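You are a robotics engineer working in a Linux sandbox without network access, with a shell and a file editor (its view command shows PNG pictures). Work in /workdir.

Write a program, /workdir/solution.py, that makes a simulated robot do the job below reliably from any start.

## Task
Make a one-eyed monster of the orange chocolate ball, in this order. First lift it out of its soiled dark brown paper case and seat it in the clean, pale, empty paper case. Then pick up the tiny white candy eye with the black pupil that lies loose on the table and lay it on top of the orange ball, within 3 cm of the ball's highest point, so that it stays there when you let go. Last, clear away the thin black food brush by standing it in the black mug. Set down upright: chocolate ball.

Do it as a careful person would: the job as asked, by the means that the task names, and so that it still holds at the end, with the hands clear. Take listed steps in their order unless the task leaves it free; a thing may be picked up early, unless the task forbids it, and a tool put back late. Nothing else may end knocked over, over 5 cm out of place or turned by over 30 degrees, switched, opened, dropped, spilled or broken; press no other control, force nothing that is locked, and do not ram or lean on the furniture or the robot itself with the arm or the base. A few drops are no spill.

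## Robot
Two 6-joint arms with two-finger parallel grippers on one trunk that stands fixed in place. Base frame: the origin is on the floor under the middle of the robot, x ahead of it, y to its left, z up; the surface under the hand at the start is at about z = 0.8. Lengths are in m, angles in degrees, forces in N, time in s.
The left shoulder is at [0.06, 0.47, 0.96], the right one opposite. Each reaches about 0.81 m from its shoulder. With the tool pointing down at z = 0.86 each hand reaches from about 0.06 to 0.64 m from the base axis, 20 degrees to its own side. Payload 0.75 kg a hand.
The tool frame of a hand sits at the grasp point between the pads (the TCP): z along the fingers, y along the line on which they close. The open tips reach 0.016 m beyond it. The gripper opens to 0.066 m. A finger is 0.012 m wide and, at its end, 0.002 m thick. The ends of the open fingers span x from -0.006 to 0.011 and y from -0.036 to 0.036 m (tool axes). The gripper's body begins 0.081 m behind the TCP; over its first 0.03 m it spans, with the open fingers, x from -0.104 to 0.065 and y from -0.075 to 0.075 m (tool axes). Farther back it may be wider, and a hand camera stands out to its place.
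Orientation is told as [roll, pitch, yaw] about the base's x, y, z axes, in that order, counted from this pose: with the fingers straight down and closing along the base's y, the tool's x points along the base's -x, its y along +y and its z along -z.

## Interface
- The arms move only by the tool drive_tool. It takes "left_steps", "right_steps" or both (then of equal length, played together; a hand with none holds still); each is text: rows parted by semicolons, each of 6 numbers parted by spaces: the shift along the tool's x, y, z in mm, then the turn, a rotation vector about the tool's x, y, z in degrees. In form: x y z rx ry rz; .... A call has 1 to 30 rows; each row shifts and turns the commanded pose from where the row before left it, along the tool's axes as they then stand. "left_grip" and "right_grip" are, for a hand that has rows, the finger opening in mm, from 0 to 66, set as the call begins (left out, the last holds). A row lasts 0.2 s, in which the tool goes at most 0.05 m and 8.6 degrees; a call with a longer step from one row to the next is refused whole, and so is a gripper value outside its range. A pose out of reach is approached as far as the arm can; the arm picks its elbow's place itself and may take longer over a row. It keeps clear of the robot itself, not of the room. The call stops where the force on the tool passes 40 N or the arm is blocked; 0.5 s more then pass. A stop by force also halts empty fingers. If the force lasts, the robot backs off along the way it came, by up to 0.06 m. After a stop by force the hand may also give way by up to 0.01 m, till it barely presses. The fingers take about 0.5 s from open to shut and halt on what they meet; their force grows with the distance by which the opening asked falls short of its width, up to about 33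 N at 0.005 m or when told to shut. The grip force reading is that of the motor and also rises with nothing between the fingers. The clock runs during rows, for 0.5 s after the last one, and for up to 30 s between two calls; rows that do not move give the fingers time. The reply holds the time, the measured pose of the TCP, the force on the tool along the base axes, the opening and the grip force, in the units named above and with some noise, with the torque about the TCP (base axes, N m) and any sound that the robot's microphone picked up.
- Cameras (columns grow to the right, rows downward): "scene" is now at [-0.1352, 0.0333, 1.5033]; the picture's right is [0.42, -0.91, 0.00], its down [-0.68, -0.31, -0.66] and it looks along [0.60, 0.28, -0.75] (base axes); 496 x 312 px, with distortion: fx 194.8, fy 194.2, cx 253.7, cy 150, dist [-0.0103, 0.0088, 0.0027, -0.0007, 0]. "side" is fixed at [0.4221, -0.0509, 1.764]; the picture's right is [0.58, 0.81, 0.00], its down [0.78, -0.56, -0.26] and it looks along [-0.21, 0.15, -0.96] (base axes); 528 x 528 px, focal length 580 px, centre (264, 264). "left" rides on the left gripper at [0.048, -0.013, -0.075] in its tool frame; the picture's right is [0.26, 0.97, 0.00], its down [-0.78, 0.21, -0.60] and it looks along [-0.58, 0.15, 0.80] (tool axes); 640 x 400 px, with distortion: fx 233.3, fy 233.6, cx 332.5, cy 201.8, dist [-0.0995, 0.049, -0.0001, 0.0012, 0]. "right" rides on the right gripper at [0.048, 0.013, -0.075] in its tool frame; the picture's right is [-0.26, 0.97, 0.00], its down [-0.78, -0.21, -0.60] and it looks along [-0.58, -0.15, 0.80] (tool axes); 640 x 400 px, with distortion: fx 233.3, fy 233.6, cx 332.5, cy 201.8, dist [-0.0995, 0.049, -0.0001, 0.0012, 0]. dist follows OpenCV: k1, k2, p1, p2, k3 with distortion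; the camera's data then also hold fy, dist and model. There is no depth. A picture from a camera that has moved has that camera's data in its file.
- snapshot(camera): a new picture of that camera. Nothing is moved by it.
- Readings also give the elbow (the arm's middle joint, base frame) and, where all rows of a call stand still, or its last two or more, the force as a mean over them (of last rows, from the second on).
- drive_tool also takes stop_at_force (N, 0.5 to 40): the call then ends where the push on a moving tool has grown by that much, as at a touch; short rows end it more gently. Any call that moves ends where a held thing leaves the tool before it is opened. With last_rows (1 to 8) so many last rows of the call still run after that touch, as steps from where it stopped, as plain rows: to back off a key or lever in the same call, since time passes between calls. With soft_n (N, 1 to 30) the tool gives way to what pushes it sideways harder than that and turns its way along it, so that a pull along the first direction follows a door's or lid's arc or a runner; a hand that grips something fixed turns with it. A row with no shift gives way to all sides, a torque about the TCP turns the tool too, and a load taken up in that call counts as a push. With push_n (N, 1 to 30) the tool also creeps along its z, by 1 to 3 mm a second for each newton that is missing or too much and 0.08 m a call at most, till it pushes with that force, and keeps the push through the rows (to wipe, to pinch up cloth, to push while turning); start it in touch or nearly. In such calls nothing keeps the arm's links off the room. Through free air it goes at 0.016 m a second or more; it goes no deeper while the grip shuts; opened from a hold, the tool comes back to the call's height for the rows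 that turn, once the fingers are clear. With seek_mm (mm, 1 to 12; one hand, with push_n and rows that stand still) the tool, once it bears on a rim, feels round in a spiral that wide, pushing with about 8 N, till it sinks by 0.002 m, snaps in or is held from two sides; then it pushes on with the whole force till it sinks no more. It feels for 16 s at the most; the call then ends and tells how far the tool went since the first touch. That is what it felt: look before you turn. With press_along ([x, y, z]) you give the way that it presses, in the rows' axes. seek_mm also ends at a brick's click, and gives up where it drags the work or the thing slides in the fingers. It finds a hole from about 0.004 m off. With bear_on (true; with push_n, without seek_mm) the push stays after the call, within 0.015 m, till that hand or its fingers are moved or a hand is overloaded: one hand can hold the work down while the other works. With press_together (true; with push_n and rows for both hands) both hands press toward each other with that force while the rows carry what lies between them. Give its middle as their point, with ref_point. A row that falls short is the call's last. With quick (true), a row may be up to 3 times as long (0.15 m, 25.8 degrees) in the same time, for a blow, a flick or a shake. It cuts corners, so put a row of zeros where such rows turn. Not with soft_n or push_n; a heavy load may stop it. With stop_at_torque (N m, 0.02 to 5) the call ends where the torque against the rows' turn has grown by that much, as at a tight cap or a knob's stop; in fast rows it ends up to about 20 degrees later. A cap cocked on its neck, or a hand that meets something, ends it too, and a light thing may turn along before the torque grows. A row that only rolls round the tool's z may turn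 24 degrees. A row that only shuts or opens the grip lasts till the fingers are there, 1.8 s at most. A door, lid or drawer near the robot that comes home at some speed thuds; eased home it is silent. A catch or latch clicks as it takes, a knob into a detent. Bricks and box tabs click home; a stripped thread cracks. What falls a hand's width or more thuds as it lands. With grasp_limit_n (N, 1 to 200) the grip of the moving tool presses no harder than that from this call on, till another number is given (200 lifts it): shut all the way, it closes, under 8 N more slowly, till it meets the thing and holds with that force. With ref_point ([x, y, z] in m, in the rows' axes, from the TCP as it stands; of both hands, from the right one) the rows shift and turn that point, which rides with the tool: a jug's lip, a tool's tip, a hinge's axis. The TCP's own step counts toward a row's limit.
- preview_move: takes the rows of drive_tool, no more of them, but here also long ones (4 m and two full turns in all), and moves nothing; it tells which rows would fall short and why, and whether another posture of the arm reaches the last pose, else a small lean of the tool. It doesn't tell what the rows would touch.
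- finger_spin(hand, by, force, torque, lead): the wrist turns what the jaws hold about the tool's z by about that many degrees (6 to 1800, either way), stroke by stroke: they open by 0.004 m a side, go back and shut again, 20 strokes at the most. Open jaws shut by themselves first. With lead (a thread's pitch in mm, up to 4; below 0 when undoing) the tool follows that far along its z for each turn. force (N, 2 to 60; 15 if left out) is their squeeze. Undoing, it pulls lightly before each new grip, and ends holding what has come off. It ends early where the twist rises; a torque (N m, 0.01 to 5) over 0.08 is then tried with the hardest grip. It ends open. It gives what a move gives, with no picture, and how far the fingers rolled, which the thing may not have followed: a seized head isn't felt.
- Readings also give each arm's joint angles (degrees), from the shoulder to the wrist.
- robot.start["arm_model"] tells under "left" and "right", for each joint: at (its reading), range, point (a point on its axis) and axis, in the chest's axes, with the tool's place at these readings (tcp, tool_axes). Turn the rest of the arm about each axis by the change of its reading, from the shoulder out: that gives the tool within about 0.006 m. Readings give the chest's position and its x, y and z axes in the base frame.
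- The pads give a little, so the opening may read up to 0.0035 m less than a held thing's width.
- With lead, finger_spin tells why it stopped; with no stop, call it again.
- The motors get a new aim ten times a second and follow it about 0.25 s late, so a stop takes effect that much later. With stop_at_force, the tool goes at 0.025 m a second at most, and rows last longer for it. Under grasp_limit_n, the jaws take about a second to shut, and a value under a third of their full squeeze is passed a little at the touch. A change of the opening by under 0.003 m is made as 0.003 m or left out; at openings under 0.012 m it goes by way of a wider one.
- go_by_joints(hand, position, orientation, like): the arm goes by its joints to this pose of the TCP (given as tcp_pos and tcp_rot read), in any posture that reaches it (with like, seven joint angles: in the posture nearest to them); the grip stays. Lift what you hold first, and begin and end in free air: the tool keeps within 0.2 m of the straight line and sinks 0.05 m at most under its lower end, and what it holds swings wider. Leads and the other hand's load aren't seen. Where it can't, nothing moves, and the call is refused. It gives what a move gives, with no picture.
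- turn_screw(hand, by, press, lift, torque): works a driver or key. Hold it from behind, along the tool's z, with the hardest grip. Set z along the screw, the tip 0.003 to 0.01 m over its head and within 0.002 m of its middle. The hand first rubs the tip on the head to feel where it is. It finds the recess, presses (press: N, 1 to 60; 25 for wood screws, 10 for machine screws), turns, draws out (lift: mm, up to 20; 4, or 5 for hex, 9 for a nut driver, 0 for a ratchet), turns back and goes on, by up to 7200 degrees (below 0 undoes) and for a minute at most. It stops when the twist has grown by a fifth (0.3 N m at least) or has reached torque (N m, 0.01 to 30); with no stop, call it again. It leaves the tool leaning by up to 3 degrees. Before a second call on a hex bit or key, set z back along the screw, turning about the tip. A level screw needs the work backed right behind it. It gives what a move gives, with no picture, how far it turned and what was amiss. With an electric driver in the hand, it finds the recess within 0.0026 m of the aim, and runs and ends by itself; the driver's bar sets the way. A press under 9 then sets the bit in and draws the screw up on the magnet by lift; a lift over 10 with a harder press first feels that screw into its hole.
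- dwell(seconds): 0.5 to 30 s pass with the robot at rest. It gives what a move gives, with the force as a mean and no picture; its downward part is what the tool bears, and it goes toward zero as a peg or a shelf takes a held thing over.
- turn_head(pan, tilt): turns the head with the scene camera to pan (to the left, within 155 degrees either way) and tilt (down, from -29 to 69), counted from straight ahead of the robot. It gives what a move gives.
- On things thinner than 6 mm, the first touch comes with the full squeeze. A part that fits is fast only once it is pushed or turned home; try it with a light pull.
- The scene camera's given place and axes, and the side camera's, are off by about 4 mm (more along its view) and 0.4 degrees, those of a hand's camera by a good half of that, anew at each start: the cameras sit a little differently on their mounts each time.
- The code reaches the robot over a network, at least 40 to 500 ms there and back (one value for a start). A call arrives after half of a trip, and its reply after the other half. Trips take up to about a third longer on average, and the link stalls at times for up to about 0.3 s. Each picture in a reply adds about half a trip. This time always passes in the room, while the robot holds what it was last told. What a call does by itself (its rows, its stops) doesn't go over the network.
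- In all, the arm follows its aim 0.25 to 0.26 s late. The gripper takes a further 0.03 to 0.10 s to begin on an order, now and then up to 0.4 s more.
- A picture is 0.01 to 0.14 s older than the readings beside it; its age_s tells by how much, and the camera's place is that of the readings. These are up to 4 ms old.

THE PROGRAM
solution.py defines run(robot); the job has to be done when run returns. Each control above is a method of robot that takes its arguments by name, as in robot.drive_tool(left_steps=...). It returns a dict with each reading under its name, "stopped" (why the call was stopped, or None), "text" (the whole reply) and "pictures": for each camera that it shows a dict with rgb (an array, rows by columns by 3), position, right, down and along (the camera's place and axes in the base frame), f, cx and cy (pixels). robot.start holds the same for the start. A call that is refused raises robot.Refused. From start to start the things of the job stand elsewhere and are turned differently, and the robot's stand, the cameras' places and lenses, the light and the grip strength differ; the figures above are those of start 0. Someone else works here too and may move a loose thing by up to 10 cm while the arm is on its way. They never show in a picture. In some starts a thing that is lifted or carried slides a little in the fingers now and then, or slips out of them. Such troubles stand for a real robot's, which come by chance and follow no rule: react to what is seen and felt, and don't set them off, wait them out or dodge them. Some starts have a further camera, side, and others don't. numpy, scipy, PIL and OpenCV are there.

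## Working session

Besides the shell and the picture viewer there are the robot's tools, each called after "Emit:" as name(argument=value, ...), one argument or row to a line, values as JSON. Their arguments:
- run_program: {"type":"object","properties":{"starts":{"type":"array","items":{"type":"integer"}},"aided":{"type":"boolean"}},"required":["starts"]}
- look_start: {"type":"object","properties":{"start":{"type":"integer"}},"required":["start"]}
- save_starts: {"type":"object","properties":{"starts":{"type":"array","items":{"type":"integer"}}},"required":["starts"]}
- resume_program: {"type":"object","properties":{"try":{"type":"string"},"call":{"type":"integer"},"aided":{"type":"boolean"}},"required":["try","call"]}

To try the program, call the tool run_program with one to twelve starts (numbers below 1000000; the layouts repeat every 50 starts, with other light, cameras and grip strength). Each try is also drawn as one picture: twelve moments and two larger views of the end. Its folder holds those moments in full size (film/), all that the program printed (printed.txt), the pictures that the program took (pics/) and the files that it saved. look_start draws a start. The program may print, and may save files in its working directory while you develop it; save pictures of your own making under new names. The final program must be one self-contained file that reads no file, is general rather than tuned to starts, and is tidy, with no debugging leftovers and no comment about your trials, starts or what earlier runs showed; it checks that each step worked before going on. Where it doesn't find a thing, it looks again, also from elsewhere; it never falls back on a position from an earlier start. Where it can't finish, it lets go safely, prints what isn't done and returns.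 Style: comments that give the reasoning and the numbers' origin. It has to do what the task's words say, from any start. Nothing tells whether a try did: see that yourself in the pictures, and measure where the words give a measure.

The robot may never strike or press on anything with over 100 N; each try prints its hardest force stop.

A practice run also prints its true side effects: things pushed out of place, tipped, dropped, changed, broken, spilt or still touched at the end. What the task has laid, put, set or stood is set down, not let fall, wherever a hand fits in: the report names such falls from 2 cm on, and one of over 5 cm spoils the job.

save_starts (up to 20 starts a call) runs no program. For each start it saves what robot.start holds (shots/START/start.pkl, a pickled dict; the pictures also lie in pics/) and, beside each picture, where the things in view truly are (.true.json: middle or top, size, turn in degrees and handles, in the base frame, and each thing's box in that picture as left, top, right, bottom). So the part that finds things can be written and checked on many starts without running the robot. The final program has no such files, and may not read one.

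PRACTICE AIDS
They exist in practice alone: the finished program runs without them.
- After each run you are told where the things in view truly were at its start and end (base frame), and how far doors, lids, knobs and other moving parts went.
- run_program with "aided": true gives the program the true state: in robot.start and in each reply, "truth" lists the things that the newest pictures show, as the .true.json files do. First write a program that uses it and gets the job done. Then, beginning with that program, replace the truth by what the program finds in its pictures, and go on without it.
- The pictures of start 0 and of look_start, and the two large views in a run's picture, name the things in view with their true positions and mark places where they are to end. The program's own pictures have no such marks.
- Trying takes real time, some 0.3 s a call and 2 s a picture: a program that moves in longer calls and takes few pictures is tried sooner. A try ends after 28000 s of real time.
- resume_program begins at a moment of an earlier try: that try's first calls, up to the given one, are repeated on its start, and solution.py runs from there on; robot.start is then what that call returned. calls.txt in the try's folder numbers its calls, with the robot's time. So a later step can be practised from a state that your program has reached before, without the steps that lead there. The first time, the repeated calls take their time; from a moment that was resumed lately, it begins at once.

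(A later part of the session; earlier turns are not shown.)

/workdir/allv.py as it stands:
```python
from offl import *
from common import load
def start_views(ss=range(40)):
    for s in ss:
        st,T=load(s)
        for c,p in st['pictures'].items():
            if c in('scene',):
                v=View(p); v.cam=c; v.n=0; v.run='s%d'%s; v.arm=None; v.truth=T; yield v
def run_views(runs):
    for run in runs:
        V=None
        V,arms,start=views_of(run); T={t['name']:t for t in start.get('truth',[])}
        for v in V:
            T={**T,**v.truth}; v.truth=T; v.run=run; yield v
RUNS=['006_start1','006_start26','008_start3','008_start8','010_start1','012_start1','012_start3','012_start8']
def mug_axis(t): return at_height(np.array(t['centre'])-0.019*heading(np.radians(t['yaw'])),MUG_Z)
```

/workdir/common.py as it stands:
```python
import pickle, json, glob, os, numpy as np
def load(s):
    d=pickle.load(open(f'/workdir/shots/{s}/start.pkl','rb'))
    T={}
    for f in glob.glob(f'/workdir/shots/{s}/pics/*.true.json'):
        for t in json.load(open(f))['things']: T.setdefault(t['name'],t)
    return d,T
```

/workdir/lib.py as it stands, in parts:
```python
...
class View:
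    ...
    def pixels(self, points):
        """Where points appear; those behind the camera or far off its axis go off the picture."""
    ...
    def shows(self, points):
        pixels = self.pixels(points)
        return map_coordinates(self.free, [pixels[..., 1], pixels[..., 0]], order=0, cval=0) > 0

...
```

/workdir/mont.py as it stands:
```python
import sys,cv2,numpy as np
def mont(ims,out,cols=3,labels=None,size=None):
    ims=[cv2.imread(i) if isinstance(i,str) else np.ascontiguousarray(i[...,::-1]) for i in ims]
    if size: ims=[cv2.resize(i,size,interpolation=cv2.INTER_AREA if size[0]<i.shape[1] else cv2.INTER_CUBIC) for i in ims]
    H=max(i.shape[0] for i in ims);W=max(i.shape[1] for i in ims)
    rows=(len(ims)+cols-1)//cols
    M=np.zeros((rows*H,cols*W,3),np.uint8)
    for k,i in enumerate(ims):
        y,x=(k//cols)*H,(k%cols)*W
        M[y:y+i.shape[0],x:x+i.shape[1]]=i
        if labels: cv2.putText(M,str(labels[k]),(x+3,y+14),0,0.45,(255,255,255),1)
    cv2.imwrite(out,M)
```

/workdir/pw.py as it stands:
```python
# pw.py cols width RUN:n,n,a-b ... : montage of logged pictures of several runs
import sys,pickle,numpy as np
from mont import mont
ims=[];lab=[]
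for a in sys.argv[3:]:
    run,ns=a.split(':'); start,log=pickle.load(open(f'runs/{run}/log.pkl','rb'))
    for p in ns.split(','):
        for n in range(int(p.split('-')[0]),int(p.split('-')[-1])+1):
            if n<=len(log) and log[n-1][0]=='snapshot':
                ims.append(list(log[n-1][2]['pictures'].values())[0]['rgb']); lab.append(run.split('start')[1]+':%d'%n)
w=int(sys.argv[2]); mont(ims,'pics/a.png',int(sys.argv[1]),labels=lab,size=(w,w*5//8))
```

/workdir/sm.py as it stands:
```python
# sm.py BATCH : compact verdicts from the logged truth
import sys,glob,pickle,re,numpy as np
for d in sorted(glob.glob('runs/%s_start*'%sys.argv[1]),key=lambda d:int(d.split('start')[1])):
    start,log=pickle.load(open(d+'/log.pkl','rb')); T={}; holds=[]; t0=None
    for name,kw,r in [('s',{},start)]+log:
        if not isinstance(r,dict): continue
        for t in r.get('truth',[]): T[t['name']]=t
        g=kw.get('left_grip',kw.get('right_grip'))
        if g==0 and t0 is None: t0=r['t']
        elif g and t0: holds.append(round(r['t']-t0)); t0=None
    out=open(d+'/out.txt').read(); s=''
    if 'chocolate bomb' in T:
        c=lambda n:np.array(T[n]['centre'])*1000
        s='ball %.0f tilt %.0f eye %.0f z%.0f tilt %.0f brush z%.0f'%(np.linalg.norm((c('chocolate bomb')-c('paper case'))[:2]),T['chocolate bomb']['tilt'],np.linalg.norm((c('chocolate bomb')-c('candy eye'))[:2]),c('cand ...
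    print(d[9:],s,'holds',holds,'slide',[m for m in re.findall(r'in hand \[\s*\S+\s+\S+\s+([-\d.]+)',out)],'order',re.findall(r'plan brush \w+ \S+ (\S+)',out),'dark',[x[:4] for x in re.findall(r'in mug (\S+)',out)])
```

Emit:
run_program(
  starts=[13,14,15,16,17,18,19,20,21,22],
  aided=true,
)

```text
start 13: the program ran to its end; ended at 209 s after 125 calls; force stops 0; side effects: none; picture: runs/016_start13/film.png
truly, at the start (base frame, m): chocolate bomb middle [0.48, -0.09, 0.833], turned -90.0 degrees; paper case middle [0.476, 0.03, 0.814], turned -179.0 degrees; candy eye middle [0.303, -0.085, 0.802], turned 169.0 degrees; food brush middle [0.334, 0.063, 0.803], turned -120.0 degrees; mug middle [0.467, 0.153, 0.847], turned 66.0 degrees; soiled paper case middle [0.48, -0.09, 0.814], turned -90.0 degrees; round-tip piping bag middle [0.569, -0.488, 0.82]; teaspoon middle [0.63, -0.67, 0.807], turned 0.0 degrees
truly, at the end (base frame, m): chocolate bomb middle [0.479, 0.031, 0.833], turned -82.0 degrees; paper case middle [0.476, 0.03, 0.814], turned -179.0 degrees; candy eye middle [0.478, -0.057, 0.802], turned -73.0 degrees; food brush middle [0.334, 0.063, 0.803], turned -120.0 degrees; mug middle [0.467, 0.153, 0.847], turned 66.0 degrees; round piping nozzle middle [0.572, -0.394, 0.814], turned -4.0 degrees; round-tip piping bag middle [0.569, -0.488, 0.82]; soiled paper case middle [0.481, -0.093, 0.814], turned -90.0 degrees; grass piping nozzle middle [0.651, -0.394, 0.814], turned -177.0 degrees; candle remote middle [0.63, 0.57, 0.807], turned -90.0 degrees; right table drawer middle [0.521, -0.27, 0.683], slid to 0.0 (shut 0.0, open 0.36); left table drawer middle [0.521, 0.37, 0.683], slid to 0.0 (shut 0.0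, open 0.36)
truly, parts that move: right table drawer slides from 0 (shut) to 360 (open) mm: 0 at the start, 0 to 0 on the way, 0 at the end; left table drawer slides from 0 (shut) to 360 (open) mm: 0 at the start, 0 to 0 on the way, 0 at the end; remote off button slides from 0 (shut) to 2 (open) mm: -0 at the start, -0 to -0 on the way, -0 at the end; remote on button slides from 0 (shut) to 2 (open) mm: -0 at the start, -0 to -0 on the way, -0 at the end; string lights switch slides from -12 (shut) to 0 (open) mm: -0 at the start, -0 to -0 on the way, -0 at the end
 93 Trouble: the left arm was stopped: stopped in row 10 (left hand): the held thing left the tool; the commanded pose is now the measured one
109 Trouble: neither hand can take the eye to its place
112 Trouble: neither hand can take the eye to its place
114 Trouble: neither hand can take the eye to its place
116 Trouble: neither hand can take the eye to its place
118 Trouble: neither hand can take the eye to its place
120 Trouble: neither hand can take the eye to its place
122 Trouble: neither hand can take the eye to its place
122 Not done: place_eye

start 14: the program ran to its end; ended at 268 s after 147 calls; force stops 0; side effects: none; picture: runs/016_start14/film.png
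truly, at the start (base frame, m): chocolate bomb middle [0.43, -0.14, 0.833], turned -90.0 degrees; paper case middle [0.409, 0.007, 0.814], turned -114.0 degrees; candy eye middle [0.293, -0.171, 0.802], turned 93.0 degrees; food brush middle [0.29, 0.135, 0.803], turned 25.0 degrees; mug middle [0.438, 0.169, 0.847], turned -83.0 degrees; soiled paper case middle [0.43, -0.14, 0.814], turned -90.0 degrees
truly, at the end (base frame, m): chocolate bomb middle [0.409, 0.007, 0.833], turned -78.0 degrees; paper case middle [0.409, 0.007, 0.814], turned -115.0 degrees; candy eye middle [0.409, 0.009, 0.867], turned 92.0 degrees; food brush middle [0.422, 0.173, 0.874], turned 52.0 degrees; mug middle [0.438, 0.169, 0.847], turned -83.0 degrees; round piping nozzle middle [0.522, -0.444, 0.814], turned -4.0 degrees; soiled paper case middle [0.43, -0.14, 0.814], turned -90.0 degrees; remote off button middle [0.566, 0.52, 0.815], slid to -0.0 (shut 0.0, open 0.002); round-tip piping bag middle [0.519, -0.538, 0.82]; candle remote middle [0.58, 0.52, 0.807], turned -90.0 degrees; remote on button middle [0.601, 0.52, 0.815], slid to -0.0 (shut 0.0, open 0.002); grass piping nozzle middle [0.601, -0.444, 0.814], turned -177.0 degrees; sponge middle [0.545, 0.67, 0.816]; right table drawer middle [0.471, -0.32, 0.683], slid to 0.0 (shut 0.0, open 0.36); grass-tip piping bag middle [0.602, -0.538, 0.821]; left table drawer middle [0.471, 0.32, 0.683], slid to 0.0 (shut 0.0, open 0.36)
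truly, parts that move: right table drawer slides from 0 (shut) to 360 (open) mm: 0 at the start, 0 to 0 on the way, 0 at the end; remote off button slides from 0 (shut) to 2 (open) mm: -0 at the start, -0 to -0 on the way, -0 at the end; remote on button slides from 0 (shut) to 2 (open) mm: -0 at the start, -0 to -0 on the way, -0 at the end; left table drawer slides from 0 (shut) to 360 (open) mm: 0 at the start, 0 to 0 on the way, 0 at the end; dial turns from 0 (shut) to 355 (open) degrees: 0 at the start, 0 to 0 on the way, 0 at the end; string lights switch slides from -12 (shut) to 0 (open) mm: -0 at the start, -0 to -0 on the way, -0 at the end
 96 Trouble: the brush isn't where it was
106 Trouble: the brush isn't where it was

start 15: the program ran to its end; ended at 346 s after 191 calls; force stops 0; side effects: none; picture: runs/016_start15/film.png
truly, at the start (base frame, m): chocolate bomb middle [0.43, -0.04, 0.833], turned -90.0 degrees; paper case middle [0.436, 0.088, 0.814], turned 172.0 degrees; candy eye middle [0.344, 0.017, 0.802], turned -32.0 degrees; food brush middle [0.353, 0.149, 0.803], turned 100.0 degrees; mug middle [0.418, 0.361, 0.847], turned -73.0 degrees; soiled paper case middle [0.43, -0.04, 0.814], turned -90.0 degrees
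truly, at the end (base frame, m): chocolate bomb middle [0.437, 0.086, 0.833], turned -81.0 degrees; paper case middle [0.436, 0.088, 0.814], turned 172.0 degrees; food brush middle [0.353, 0.149, 0.803], turned 100.0 degrees; mug middle [0.418, 0.361, 0.847], turned -73.0 degrees; round piping nozzle middle [0.522, -0.344, 0.814], turned -4.0 degrees; round-tip piping bag middle [0.519, -0.438, 0.82]; grass piping nozzle middle [0.601, -0.344, 0.814], turned -177.0 degrees; grass-tip piping bag middle [0.602, -0.438, 0.821]; remote off button middle [0.566, 0.62, 0.815], slid to -0.0 (shut 0.0, open 0.002); soiled paper case middle [0.43, -0.04, 0.814], turned -90.0 degrees; candle remote middle [0.58, 0.62, 0.807], turned -90.0 degrees; left table drawer middle [0.471, 0.42, 0.683], slid to 0.0 (shut 0.0, open 0.36); remote on button middle [0.601, 0.62, 0.815], slid to -0.0 (shut 0.0, open 0.002); right table drawer middle [0.471, -0.22, 0.683], slid to 0.0 (shut 0.0, open 0.36)
truly, parts that move: right table drawer slides from 0 (shut) to 360 (open) mm: 0 at the start, 0 to 0 on the way, 0 at the end; left table drawer slides from 0 (shut) to 360 (open) mm: 0 at the start, 0 to 0 on the way, 0 at the end; remote on button slides from 0 (shut) to 2 (open) mm: -0 at the start, -0 to -0 on the way, -0 at the end; remote off button slides from 0 (shut) to 2 (open) mm: -0 at the start, -0 to -0 on the way, -0 at the end; string lights switch slides from -12 (shut) to 0 (open) mm: -0 at the start, -0 to -0 on the way, -0 at the end
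 72 Trouble: the eye has moved
105 Trouble: the left arm was stopped: stopped in row 8 (left hand): the held thing left the tool; the commanded pose is now the measured one
187 The eye is nowhere to be seen.
187 Not done: place_eye

start 16: the program ran to its end; ended at 263 s after 139 calls; force stops 0; side effects: none; picture: runs/016_start16/film.png
truly, at the start (base frame, m): chocolate bomb middle [0.43, -0.04, 0.833], turned -90.0 degrees; paper case middle [0.415, 0.142, 0.814], turned -89.0 degrees; candy eye middle [0.32, -0.005, 0.802], turned -95.0 degrees; food brush middle [0.314, 0.122, 0.803], turned -64.0 degrees; mug middle [0.413, 0.336, 0.847], turned -56.0 degrees; soiled paper case middle [0.43, -0.04, 0.814], turned -90.0 degrees; chocolate bomb with eyes middle [0.661, 0.103, 0.833], turned -90.0 degrees; skeleton hand ornament middle [0.648, 0.268, 0.821], turned -90.0 degrees
truly, at the end (base frame, m): chocolate bomb middle [0.414, 0.142, 0.833], turned -79.0 degrees; paper case middle [0.414, 0.142, 0.814], turned -90.0 degrees; candy eye middle [0.412, 0.146, 0.867], turned -79.0 degrees; food brush middle [0.4, 0.372, 0.875], turned -80.0 degrees; mug middle [0.413, 0.336, 0.847], turned -56.0 degrees; round piping nozzle middle [0.522, -0.344, 0.814], turned -4.0 degrees; round-tip piping bag middle [0.519, -0.438, 0.82]; grass piping nozzle middle [0.601, -0.344, 0.814], turned -177.0 degrees; grass-tip piping bag middle [0.602, -0.438, 0.821]; remote off button middle [0.566, 0.62, 0.815], slid to -0.0 (shut 0.0, open 0.002); candle remote middle [0.58, 0.62, 0.807], turned -90.0 degrees; left table drawer middle [0.471, 0.42, 0.683], slid to 0.0 (shut 0.0, open 0.36); soiled paper case middle [0.43, -0.04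, 0.814], turned -90.0 degrees; right table drawer middle [0.471, -0.22, 0.683], slid to 0.0 (shut 0.0, open 0.36)
truly, parts that move: right table drawer slides from 0 (shut) to 360 (open) mm: 0 at the start, 0 to 0 on the way, 0 at the end; left table drawer slides from 0 (shut) to 360 (open) mm: 0 at the start, 0 to 0 on the way, 0 at the end; remote on button slides from 0 (shut) to 2 (open) mm: -0 at the start, -0 to -0 on the way, -0 at the end; remote off button slides from 0 (shut) to 2 (open) mm: -0 at the start, -0 to -0 on the way, -0 at the end
 92 Trouble: the mug isn't where it was

start 17: the program ran to its end; ended at 216 s after 124 calls; force stops 0; side effects: none; picture: runs/016_start17/film.png
truly, at the start (base frame, m): chocolate bomb middle [0.43, -0.14, 0.833], turned -90.0 degrees; paper case middle [0.42, 0.016, 0.814], turned -109.0 degrees; candy eye middle [0.275, -0.122, 0.802], turned -118.0 degrees; food brush middle [0.273, 0.024, 0.803], turned 94.0 degrees; mug middle [0.382, 0.179, 0.847], turned 129.0 degrees; soiled paper case middle [0.43, -0.14, 0.814], turned -90.0 degrees; right eye of the bomb middle [0.663, -0.007, 0.866], turned -116.0 degrees; left eye of the bomb middle [0.655, 0.01, 0.866], turned -79.0 degrees; round piping nozzle middle [0.522, -0.444, 0.814], turned -4.0 degrees; short flameless candle middle [0.698, -0.238, 0.875], turned -50.0 degrees
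truly, at the end (base frame, m): chocolate bomb middle [0.42, 0.018, 0.833], turned -79.0 degrees; paper case middle [0.419, 0.016, 0.814], turned -109.0 degrees; candy eye middle [0.423, 0.022, 0.867], turned -127.0 degrees; food brush middle [0.38, 0.149, 0.874], turned 50.0 degrees; mug middle [0.382, 0.179, 0.847], turned 129.0 degrees; round piping nozzle middle [0.522, -0.444, 0.814], turned -4.0 degrees; soiled paper case middle [0.43, -0.14, 0.814], turned -90.0 degrees; remote off button middle [0.566, 0.52, 0.815], slid to -0.0 (shut 0.0, open 0.002); round-tip piping bag middle [0.519, -0.538, 0.82]; candle remote middle [0.58, 0.52, 0.807], turned -90.0 degrees; remote on button middle [0.601, 0.52, 0.815], slid to -0.0 (shut 0.0, open 0.002); grass piping nozzle middle [0.601, -0.444, 0.814], turned -177.0 degrees; sponge middle [0.545, 0.67, 0.816]; right table drawer middle [0.471, -0.32, 0.683], slid to 0.0 (shut 0.0, open 0.36); grass-tip piping bag middle [0.602, -0.538, 0.821]; left table drawer middle [0.471, 0.32, 0.683], slid to 0.0 (shut 0.0, open 0.36)
truly, parts that move: right table drawer slides from 0 (shut) to 360 (open) mm: 0 at the start, 0 to 0 on the way, 0 at the end; left table drawer slides from 0 (shut) to 360 (open) mm: 0 at the start, 0 to 0 on the way, 0 at the end; remote off button slides from 0 (shut) to 2 (open) mm: -0 at the start, -0 to -0 on the way, -0 at the end; dial turns from 0 (shut) to 355 (open) degrees: 0 at the start, 0 to 0 on the way, 0 at the end; remote on button slides from 0 (shut) to 2 (open) mm: -0 at the start, -0 to -0 on the way, -0 at the end; string lights switch slides from -12 (shut) to 0 (open) mm: -0 at the start, -0 to -0 on the way, -0 at the end

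start 18: the program ran to its end; ended at 204 s after 118 calls; force stops 0; side effects: none; picture: runs/016_start18/film.png
truly, at the start (base frame, m): chocolate bomb middle [0.43, -0.14, 0.833], turned -90.0 degrees; paper case middle [0.391, 0.015, 0.814], turned 22.0 degrees; candy eye middle [0.342, -0.075, 0.802], turned -46.0 degrees; food brush middle [0.306, 0.136, 0.803], turned -137.0 degrees; mug middle [0.435, 0.216, 0.847], turned 87.0 degrees; soiled paper case middle [0.43, -0.14, 0.814], turned -90.0 degrees
truly, at the end (base frame, m): chocolate bomb middle [0.396, 0.014, 0.833], turned -77.0 degrees; paper case middle [0.394, 0.015, 0.814], turned 22.0 degrees; candy eye middle [0.399, 0.015, 0.867], turned -37.0 degrees; food brush middle [0.438, 0.209, 0.869], turned 70.0 degrees; mug middle [0.435, 0.216, 0.847], turned 87.0 degrees; round piping nozzle middle [0.522, -0.444, 0.814], turned -4.0 degrees; soiled paper case middle [0.43, -0.14, 0.814], turned -90.0 degrees; remote off button middle [0.566, 0.52, 0.815], slid to -0.0 (shut 0.0, open 0.002); round-tip piping bag middle [0.519, -0.538, 0.82]; candle remote middle [0.58, 0.52, 0.807], turned -90.0 degrees; remote on button middle [0.601, 0.52, 0.815], slid to -0.0 (shut 0.0, open 0.002); grass piping nozzle middle [0.601, -0.444, 0.814], turned -177.0 degrees; sponge middle [0.545, 0.67, 0.816]; right table drawer middle [0.471, -0.32, 0.683], slid to 0.0 (shut 0.0, open 0.36); grass-tip piping bag middle [0.602, -0.538, 0.821]; left table drawer middle [0.471, 0.32, 0.683], slid to 0.0 (shut 0.0, open 0.36)
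truly, parts that move: right table drawer slides from 0 (shut) to 360 (open) mm: 0 at the start, 0 to 0 on the way, 0 at the end; left table drawer slides from 0 (shut) to 360 (open) mm: 0 at the start, 0 to 0 on the way, 0 at the end; remote off button slides from 0 (shut) to 2 (open) mm: -0 at the start, -0 to -0 on the way, -0 at the end; dial turns from 0 (shut) to 355 (open) degrees: 0 at the start, 0 to 0 on the way, 0 at the end; remote on button slides from 0 (shut) to 2 (open) mm: -0 at the start, -0 to -0 on the way, -0 at the end; string lights switch slides from -12 (shut) to 0 (open) mm: -0 at the start, -0 to -0 on the way, -0 at the end

start 19: the program ran to its end; ended at 482 s after 217 calls; force stops 0; side effects: spare case was pushed out of place; picture: runs/016_start19/film.png
truly, at the start (base frame, m): chocolate bomb middle [0.43, -0.09, 0.833], turned -90.0 degrees; paper case middle [0.42, 0.07, 0.814], turned 166.0 degrees; candy eye middle [0.312, -0.129, 0.802], turned -104.0 degrees; food brush middle [0.351, 0.138, 0.803], turned 92.0 degrees; mug middle [0.368, 0.29, 0.847], turned -167.0 degrees; soiled paper case middle [0.43, -0.09, 0.814], turned -90.0 degrees; left eye of the bomb middle [0.655, 0.06, 0.866], turned -79.0 degrees; right eye of the bomb middle [0.663, 0.043, 0.866], turned -116.0 degrees; skeleton hand ornament middle [0.648, 0.218, 0.821], turned -90.0 degrees; chocolate bomb with eyes middle [0.661, 0.053, 0.833], turned -90.0 degrees; paper case of the bomb with eyes middle [0.662, 0.05, 0.815], turned -70.0 degrees
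truly, at the end (base frame, m): chocolate bomb middle [0.434, 0.007, 0.833], turned -84.0 degrees; paper case middle [0.434, 0.006, 0.814], turned 153.0 degrees; candy eye middle [0.365, -0.02, 0.802], turned 49.0 degrees; food brush middle [0.351, 0.138, 0.803], turned 92.0 degrees; mug middle [0.368, 0.29, 0.847], turned -167.0 degrees; round piping nozzle middle [0.522, -0.394, 0.814], turned -4.0 degrees; round-tip piping bag middle [0.519, -0.488, 0.82]; soiled paper case middle [0.43, -0.09, 0.814], turned -90.0 degrees; remote off button middle [0.566, 0.57, 0.815], slid to -0.0 (shut 0.0, open 0.002); grass piping nozzle middle [0.601, -0.394, 0.814], turned -177.0 degrees; candle remote middle [0.58, 0.57, 0.807], turned -90.0 degrees; grass-tip piping bag middle [0.602, -0.488, 0.821]; remote on button middle [0.601, 0.57, 0.815], slid to -0.0 (shut 0.0, open 0.002); right table drawer middle [0.471, -0.27, 0.683], slid to 0.0 (shut 0.0, open 0.36); left table drawer middle [0.471, 0.37, 0.683], slid to 0.0 (shut 0.0, open 0.36); sponge middle [0.545, 0.72, 0.816]
truly, parts that move: right table drawer slides from 0 (shut) to 360 (open) mm: 0 at the start, 0 to 0 on the way, 0 at the end; left table drawer slides from 0 (shut) to 360 (open) mm: 0 at the start, 0 to 0 on the way, 0 at the end; remote off button slides from 0 (shut) to 2 (open) mm: -0 at the start, -0 to -0 on the way, -0 at the end; remote on button slides from 0 (shut) to 2 (open) mm: -0 at the start, -0 to -0 on the way, -0 at the end; string lights switch slides from -12 (shut) to 0 (open) mm: -0 at the start, -0 to -0 on the way, -0 at the end
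 58 Trouble: the clean case isn't where it was
132 Trouble: the right arm was stopped: stopped in row 12 (right hand): the held thing left the tool; the commanded pose is now the measured one
213 The eye is nowhere to be seen.
213 Not done: place_eye

start 20: the program ran to its end; ended at 225 s after 122 calls; force stops 0; side effects: none; picture: runs/016_start20/film.png
truly, at the start (base frame, m): chocolate bomb middle [0.43, -0.14, 0.833], turned -90.0 degrees; paper case middle [0.404, 0.008, 0.814], turned 87.0 degrees; candy eye middle [0.246, -0.134, 0.802], turned -100.0 degrees; food brush middle [0.326, 0.054, 0.803], turned -95.0 degrees; mug middle [0.341, 0.227, 0.847], turned -171.0 degrees; soiled paper case middle [0.43, -0.14, 0.814], turned -90.0 degrees
truly, at the end (base frame, m): chocolate bomb middle [0.402, 0.008, 0.833], turned -78.0 degrees; paper case middle [0.404, 0.008, 0.814], turned 87.0 degrees; candy eye middle [0.401, 0.005, 0.867], turned -108.0 degrees; food brush middle [0.369, 0.247, 0.874], turned -119.0 degrees; mug middle [0.341, 0.227, 0.847], turned -171.0 degrees; round piping nozzle middle [0.522, -0.444, 0.814], turned -4.0 degrees; soiled paper case middle [0.43, -0.14, 0.814], turned -90.0 degrees; remote off button middle [0.566, 0.52, 0.815], slid to -0.0 (shut 0.0, open 0.002); round-tip piping bag middle [0.519, -0.538, 0.82]; candle remote middle [0.58, 0.52, 0.807], turned -90.0 degrees; remote on button middle [0.601, 0.52, 0.815], slid to -0.0 (shut 0.0, open 0.002); grass piping nozzle middle [0.601, -0.444, 0.814], turned -177.0 degrees; sponge middle [0.545, 0.67, 0.816]; right table drawer middle [0.471, -0.32, 0.683], slid to 0.0 (shut 0.0, open 0.36); grass-tip piping bag middle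 [0.602, -0.538, 0.821]; left table drawer middle [0.471, 0.32, 0.683], slid to 0.0 (shut 0.0, open 0.36)
truly, parts that move: right table drawer slides from 0 (shut) to 360 (open) mm: 0 at the start, 0 to 0 on the way, 0 at the end; left table drawer slides from 0 (shut) to 360 (open) mm: 0 at the start, 0 to 0 on the way, 0 at the end; remote off button slides from 0 (shut) to 2 (open) mm: -0 at the start, -0 to -0 on the way, -0 at the end; dial turns from 0 (shut) to 355 (open) degrees: 0 at the start, 0 to 0 on the way, 0 at the end; remote on button slides from 0 (shut) to 2 (open) mm: -0 at the start, -0 to -0 on the way, -0 at the end; string lights switch slides from -12 (shut) to 0 (open) mm: -0 at the start, -0 to -0 on the way, -0 at the end

start 21: the program ran to its end; ended at 211 s after 122 calls; force stops 0; side effects: none; picture: runs/016_start21/film.png
truly, at the start (base frame, m): chocolate bomb middle [0.43, -0.04, 0.833], turned -90.0 degrees; paper case middle [0.318, 0.079, 0.814], turned 171.0 degrees; candy eye middle [0.236, -0.033, 0.802], turned 178.0 degrees; food brush middle [0.285, 0.17, 0.803], turned -160.0 degrees; mug middle [0.341, 0.322, 0.847], turned 107.0 degrees; soiled paper case middle [0.43, -0.04, 0.814], turned -90.0 degrees
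truly, at the end (base frame, m): chocolate bomb middle [0.317, 0.076, 0.833], turned -74.0 degrees; paper case middle [0.318, 0.079, 0.814], turned 171.0 degrees; candy eye middle [0.316, 0.078, 0.867], turned -165.0 degrees; food brush middle [0.35, 0.317, 0.869], turned 85.0 degrees; mug middle [0.341, 0.322, 0.847], turned 107.0 degrees; round piping nozzle middle [0.522, -0.344, 0.814], turned -4.0 degrees; round-tip piping bag middle [0.519, -0.438, 0.82]; grass piping nozzle middle [0.601, -0.344, 0.814], turned -177.0 degrees; grass-tip piping bag middle [0.602, -0.438, 0.821]; candle remote middle [0.58, 0.62, 0.807], turned -90.0 degrees; left table drawer middle [0.471, 0.42, 0.683], slid to 0.0 (shut 0.0, open 0.36); soiled paper case middle [0.43, -0.04, 0.814], turned -90.0 degrees; right table drawer middle [0.471, -0.22, 0.683], slid to 0.0 (shut 0.0, open 0.36)
truly, parts that move: right table drawer slides from 0 (shut) to 360 (open) mm: 0 at the start, 0 to 0 on the way, 0 at the end; remote off button slides from 0 (shut) to 2 (open) mm: -0 at the start, -0 to -0 on the way, -0 at the end; left table drawer slides from 0 (shut) to 360 (open) mm: 0 at the start, 0 to 0 on the way, 0 at the end; remote on button slides from 0 (shut) to 2 (open) mm: -0 at the start, -0 to -0 on the way, -0 at the end

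start 22: the program ran to its end; ended at 220 s after 121 calls; force stops 0; side effects: none; picture: runs/016_start22/film.png
truly, at the start (base frame, m): chocolate bomb middle [0.48, -0.09, 0.833], turned -90.0 degrees; paper case middle [0.454, 0.053, 0.814], turned 156.0 degrees; candy eye middle [0.36, -0.115, 0.802], turned -141.0 degrees; food brush middle [0.351, 0.034, 0.803], turned 84.0 degrees; mug middle [0.447, 0.206, 0.847], turned 93.0 degrees; soiled paper case middle [0.48, -0.09, 0.814], turned -90.0 degrees
truly, at the end (base frame, m): chocolate bomb middle [0.454, 0.053, 0.833], turned -79.0 degrees; paper case middle [0.453, 0.053, 0.814], turned 156.0 degrees; candy eye middle [0.453, 0.052, 0.867], turned -125.0 degrees; food brush middle [0.439, 0.168, 0.875], turned 71.0 degrees; mug middle [0.447, 0.206, 0.847], turned 93.0 degrees; round piping nozzle middle [0.572, -0.394, 0.814], turned -4.0 degrees; round-tip piping bag middle [0.569, -0.488, 0.82]; soiled paper case middle [0.48, -0.09, 0.814], turned -90.0 degrees; remote off button middle [0.616, 0.57, 0.815], slid to -0.0 (shut 0.0, open 0.002); grass piping nozzle middle [0.651, -0.394, 0.814], turned -177.0 degrees; candle remote middle [0.63, 0.57, 0.807], turned -90.0 degrees; left table drawer middle [0.521, 0.37, 0.683], slid to 0.0 (shut 0.0, open 0.36); remote on button middle [0.651, 0.57, 0.815], slid to -0.0 (shut 0.0, open 0.002); grass-tip piping bag middle [0.652, -0.488, 0.821]; right table drawer middle [0.521, -0.27, 0.683], slid to 0.0 (shut 0.0, open 0.36)
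truly, parts that move: right table drawer slides from 0 (shut) to 360 (open) mm: 0 at the start, 0 to 0 on the way, 0 at the end; left table drawer slides from 0 (shut) to 360 (open) mm: 0 at the start, 0 to 0 on the way, 0 at the end; remote off button slides from 0 (shut) to 2 (open) mm: -0 at the start, -0 to -0 on the way, -0 at the end; remote on button slides from 0 (shut) to 2 (open) mm: -0 at the start, -0 to -0 on the way, -0 at the end; string lights switch slides from -12 (shut) to 0 (open) mm: -0 at the start, -0 to -0 on the way, -0 at the end
```

```bash
cd /workdir && python sm.py 016; python lg.py 016_start13 86 96 | grep -v snap | cut -c1-200;  python lg.py 016_start15 98 108 | cut -c1-200; python lg.py 016_start19 126 135 | cut -c1-200; grep -hE "grip eye|eye miss|plan eye" runs/016_start{13,15,19,14,17,18}/out.txt | cut -c1-80
```

```text
start13 ball 3 tilt 0 eye 88 z802 tilt 0 brush z803 holds [16, 7] slide ['-5.45', '-0.9', '-0.9'] order [] dark []
start14 ball 0 tilt 0 eye 2 z867 tilt 4 brush z874 holds [15, 10, 24] slide ['-6.9', '-6.95', '-7.03'] order ['1', '1', '1'] dark ['0.66']
start15 ball 2 tilt 0 eye 94 z802 tilt 180 brush z803 holds [14, 6] slide ['-7.21', '-7.25', '-7.39'] order [] dark []
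start16 ball 0 tilt 0 eye 4 z867 tilt 7 brush z875 holds [20, 10, 26] slide ['-6.81', '-6.67', '-6.76'] order ['1', '1'] dark ['0.48']
start17 ball 2 tilt 0 eye 5 z867 tilt 10 brush z874 holds [15, 14, 19] slide ['-6.16', '-6.33', '-6.34'] order ['1'] dark ['0.62']
start18 ball 2 tilt 0 eye 3 z867 tilt 6 brush z869 holds [16, 7, 24] slide ['-6.96', '-6.95', '-6.9'] order ['-1'] dark ['0.53']
start19 ball 1 tilt 0 eye 74 z802 tilt 180 brush z803 holds [35, 20, 9] slide ['-5.57', '-5.21', '-5.74', '-5.18', '-2.09', '-2.14'] order [] dark []
start20 ball 2 tilt 0 eye 3 z867 tilt 6 brush z874 holds [18, 11, 20] slide ['-6.32', '-5.33', '-5.27'] order ['1'] dark ['0.51']
start21 ball 3 tilt 0 eye 2 z867 tilt 5 brush z869 holds [14, 8, 22] slide ['-6.51', '-6.32', '-6.5'] order ['-1'] dark ['0.23', '0.52']
start22 ball 1 tilt 0 eye 1 z867 tilt 3 brush z875 holds [15, 10, 22] slide ['-6.09', '-6.06', '-6.18'] order ['1'] dark ['0.77']
86 149.7 l 4 [307.6 -76.4 817.9] F [-1.1  3.2  4.1] o 24.5 0.1    
87 150.9 l 3 [308.1 -77.4 815.8] F [ 2.5 -4.9  8.3] o 24.5 0.1    
88 152.1 l 3 [308.1 -77.5 815.8] F [ 0.6 -0.1  8.7] o 24.5 0.5    
89 153.1 l 2 [308.1 -77.5 815.8] F [0.2 0.3 8.8] o 24.5 0.2    
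91 156.6 l 4 [309.2 -77.1 815.7] F [-2.1  7.8  7.2] o 9.2 11.7 0   candy eye[304 -85 802 169   0] 
92 157.6 l 2 [309.2 -77.2 815.7] F [-2.6  7.1  7.7] o 9.2 11.9    
93 160.8 l 11 [481.1  37.7 899.7] F [ 1.3 -0.8  2.1] o 0.0 12.7  stopped in row 10 (left hand): the held thing left the tool;  candy eye[478 -57 802 -73   0] soiled pa[481 -93 814 -90   0] 
94 162.1 l 3 [481.1  37.6 899.7] F [ 1.2 -2.   1.3] o 0.0 12.5    
95 163.7 l 4 [481.1  37.5 899.6] F [ 4.2 -3.6  1.8] o 24.0 0.1 24   
96 166.5 l 11 [481.8  36.6 960.8] F [ 0.2  0.8 -8.6] o 24.0 0.0    
98 158.5 l 3 [298.1  42.3 820. ] F [-1.3  0.2  4.7] o 24.1 0.1    
99 159.7 l 3 [298.7  42.3 818.8] F [ 0.7 -2.9  5. ] o 24.1 0.1    
100 160.9 l 3 [298.9  42.3 818.3] F [ 1.3 -2.7 10.7] o 24.1 0.0    
101 161.8 l 2 [299.   42.4 818.3] F [ 0.  -1.4  9.5] o 24.1 0.6    
103 164.5 l 4 [295.8  40.4 818.2] F [-2.2 -1.6  7.5] o 9.0 15.3 0   candy eye[292  35 802 -28   0] 
104 165.4 l 2 [295.8  40.4 818.2] F [-2.4 -1.7  7.7] o 9.0 15.6    
105 167.6 l 12 [323.5  37.1 886.2] F [ 11.3 -16.9  -3. ] o 0.0 13.2  stopped in row 8 (left hand): the held thing left the tool;   candy eye[412  -5 802 133 180] 
106 168.8 l 3 [322.9  37.1 885.9] F [ 11.7 -17.6  -2.6] o 0.0 13.1    
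107 170.3 l 4 [322.3  36.9 886. ] F [ 10.8 -15.6  -2.3] o 24.1 0.0 24   
108 173.1 l 11 [321.9  35.9 952.2] F [ 0.3  0.5 -9.6] o 24.1 0.0    
126 253.9 r 3 [ 308.  -125.7  821.1] F [-2.6 -5.7  6.1] o 24.1 0.1    
127 255.4 r 3 [ 308.1 -125.5  821. ] F [-5.  -8.3 12.7] o 24.1 0.0    
128 256.7 r 2 [ 308.1 -125.5  821. ] F [-4.6 -8.8 12.4] o 23.8 0.1    
130 260.2 r 4 [ 307.3 -122.4  821.2] F [-2.9 -1.4  7.5] o 9.0 9.7 0   candy eye[ 312 -127  803 -103    4] 
131 261.6 r 2 [ 307.3 -122.4  821.2] F [-1.7 -1.8  8.2] o 9.0 9.0    
132 265.6 r 21 [369.6 -52.2 900.9] F [3.8 3.5 0.2] o 0.0 6.1  stopped in row 12 (right hand): the held thing left the tool  candy eye[365 -20 802  49 180] 
133 267.2 r 3 [369.5 -52.3 900.8] F [1.8 2.7 1.1] o 0.0 5.7    
134 269.1 r 4 [369.5 -52.5 900.7] F [ 0.3  1.  -0.7] o 24.1 0.1 24   
135 272.3 r 11 [368.7 -53.9 956.8] F [ 0.1  1.4 -8.4] o 24.1 0.1    
 66 # plan eye left 20.0 0.759599211677508
 83 # eye miss [ 4.68  0.71 -1.7 ] 801.7779472939346 0.4012010097503662
 90 # eye miss [-0.36 -0.79  0.13] 801.8011632707911 0.5217390060424805
 92 # grip eye 0.0092 11.9
109 # plan eye right 10.0 -9.10471975511966
112 # plan eye right 10.0 -9.10471975511966
114 # plan eye right 10.0 -9.10471975511966
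116 # plan eye right 10.0 -9.10471975511966
118 # plan eye right 10.0 -9.10471975511966
120 # plan eye right 10.0 -9.10471975511966
122 # plan eye right 10.0 -9.10471975511966
 65 # plan eye left 10.0 0.8952802448803402
 76 # plan eye left 10.0 0.8952802448803402
 93 # eye miss [ 4.19  1.39 -0.74] 802.3767239302488 0.3515384793281555
102 # eye miss [-0.63  1.27  0.11] 802.0941024468369 0.18306110799312592
104 # grip eye 0.009 15.6
104 # plan eye right 20.0 0.7905604897606805
120 # eye miss [ 3.7   0.37 -1.35] 803.5101610695385 0.586149275302887
129 # eye miss [-2.43  0.28  0.88] 803.4382656058043 0.5623010993003845
131 # grip eye 0.009 9.0
 64 # plan eye right 14.999999999999998 0.8136596848380129
 80 # eye miss [ 0.19  0.99 -0.05] 801.14457123846 0.5670722126960754
 82 # grip eye 0.0087 18.3
 65 # plan eye right 20.0 0.7905604897606805
 79 # eye miss [ 0.85  0.54 -0.31] 801.5434691258852 0.6103505492210388
 82 # grip eye 0.0091 6.8
 64 # plan eye left 14.999999999999998 0.7982818180881367
 76 # eye miss [ 1.13 -0.76 -0.3 ] 800.8100988166468 0.2992897033691406
 78 # grip eye 0.0099 5.5
```

```bash
cd /workdir && for d in runs/013_start* runs/015_start* runs/016_start*; do echo ${d#runs/} $(grep -E "eye miss|grip eye|left the tool" $d/out.txt | sed -E 's/.*eye miss \[ *([-0-9.]+) +([-0-9.]+) +[-0-9.]+ *\] ([0-9]{3}\.[0-9]).*/(\1 \2 \3)/; s/.*grip eye (.*)/G\1/; s/.*left the tool.*/OUT/'); done; python pw.py 4 400 016_start13:90 016_start15:102 016_start19:129 015_start3:94 016_start14:80 016_start17:79 016_start18:76 015_start3:130
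```

```text
013_start1 (5.98 -0.04 806.0) (-6.14 1.77 800.6) (-0.04 0.54 800.4) G0.0084 17.4
013_start2 (2.27 -0.12 802.4) (-0.17 0.72 802.5) G0.0088 13.5
013_start4 (4.8 -0.12 807.4) (-6.34 1.64 800.3) (-2.13 -1.32 800.0) G0.0 25.9 (2.41 0.28 800.2) (0.65 -1.31 800.1) G0.0081 20.1 OUT (0. 0.16 800.4) G0.0083 17.3
013_start5 (3.7 -0.12 802.5) (0.42 -0.25 802.5) G0.0099 5.0
015_start1 (2.49 2.07 800.8) G0.0097 6.7
015_start10 (-2.49 0.74 797.7) G0.009 15.4
015_start11 (1.01 -0.29 801.3) G0.0089 15.6
015_start12 (-0.13 0.87 799.4) G0.0092 14.1
015_start3 (6.94 -0.8 805.3) (1.8 0.47 805.4) G0.0097 7.6 OUT (4.05 -0.02 805.5) (-1.66 0.22 805.4) G0.0088 12.8 OUT
015_start6 (5.17 -0.66 799.2) (-2.07 1.21 799.4) G0.0092 11.0
015_start7 (0.44 -1.36 801.8) G0.0092 11.9
015_start9 (0.66 -1.25 801.4) G0.0096 6.7
016_start13 (4.68 0.71 801.7) (-0.36 -0.79 801.8) G0.0092 11.9 OUT
016_start14 (0.19 0.99 801.1) G0.0087 18.3
016_start15 (4.19 1.39 802.3) (-0.63 1.27 802.0) G0.009 15.6 OUT
016_start16 (-1.18 -0.34 799.5) G0.0092 14.9
016_start17 (0.85 0.54 801.5) G0.0091 6.8
016_start18 (1.13 -0.76 800.8) G0.0099 5.5
016_start19 (3.7 0.37 803.5) (-2.43 0.28 803.4) G0.009 9.0 OUT
016_start20 (0.43 1.09 800.4) G0.0096 9.2
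016_start21 (-1.91 0.04 797.7) G0.0095 6.3
016_start22 (1.33 0.02 802.6) G0.0093 10.8
```

View /workdir/pics/a.png

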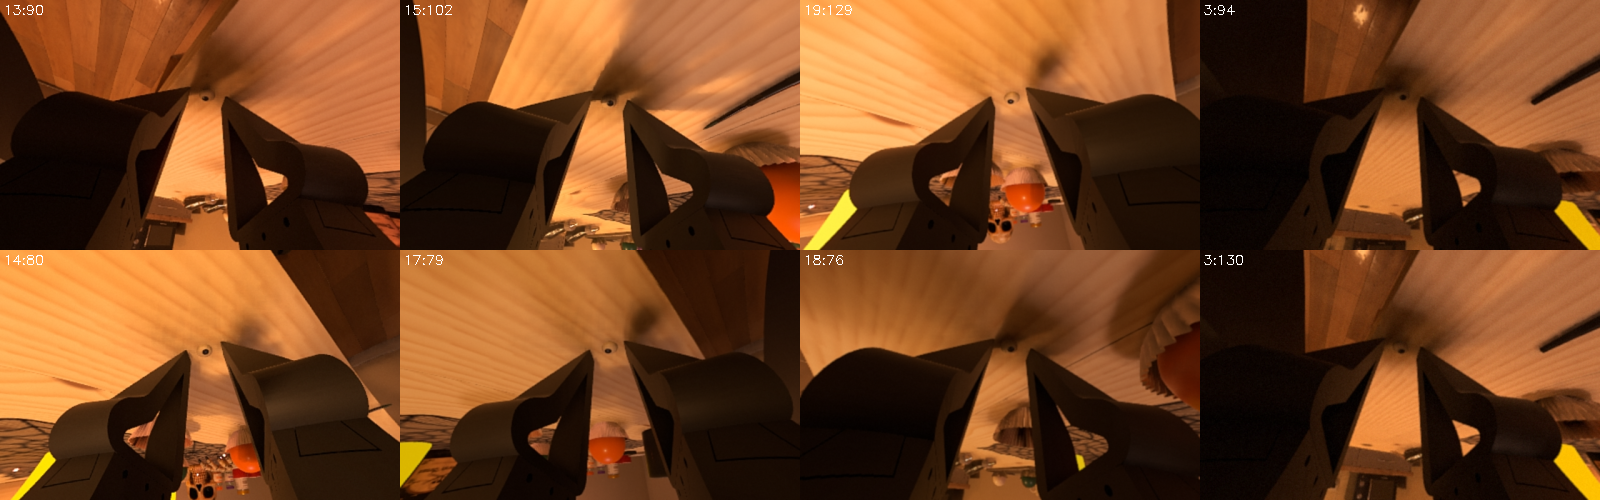

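```bash
cd /workdir && cat > t42.py <<'E'
from allv import *
ims=[];lab=[];keep=[]
for run,n0,e in (('016_start19',135,[0.365,-0.02,0.803]),('016_start15',108,[0.412,-0.005,0.803]),('016_start13',96,[0.478,-0.057,0.803])):
  e=np.array(e); k=0
  for v in run_views([run]):
    if v.cam=='scene' or v.n<n0: continue
    d=np.linalg.norm(e-v.place)
    if v.shows(e[None])[0] and d<0.3 and k<(8 if '19' in run else 3):
        c=v.pixels(e); r=v.f*0.03/d; k+=1
        ims.append(cv2.getRectSubPix(v.rgb,(int(2*r),int(2*r)),tuple(map(float,c))).astype(np.uint8)); lab.append('%s:%d %.2f'%(run[-2:],v.n,d))
mont(ims,'pics/a.png',6,labels=lab,size=(250,250))
E
timeout 500 python t42.py
```

```text
(no output)
```

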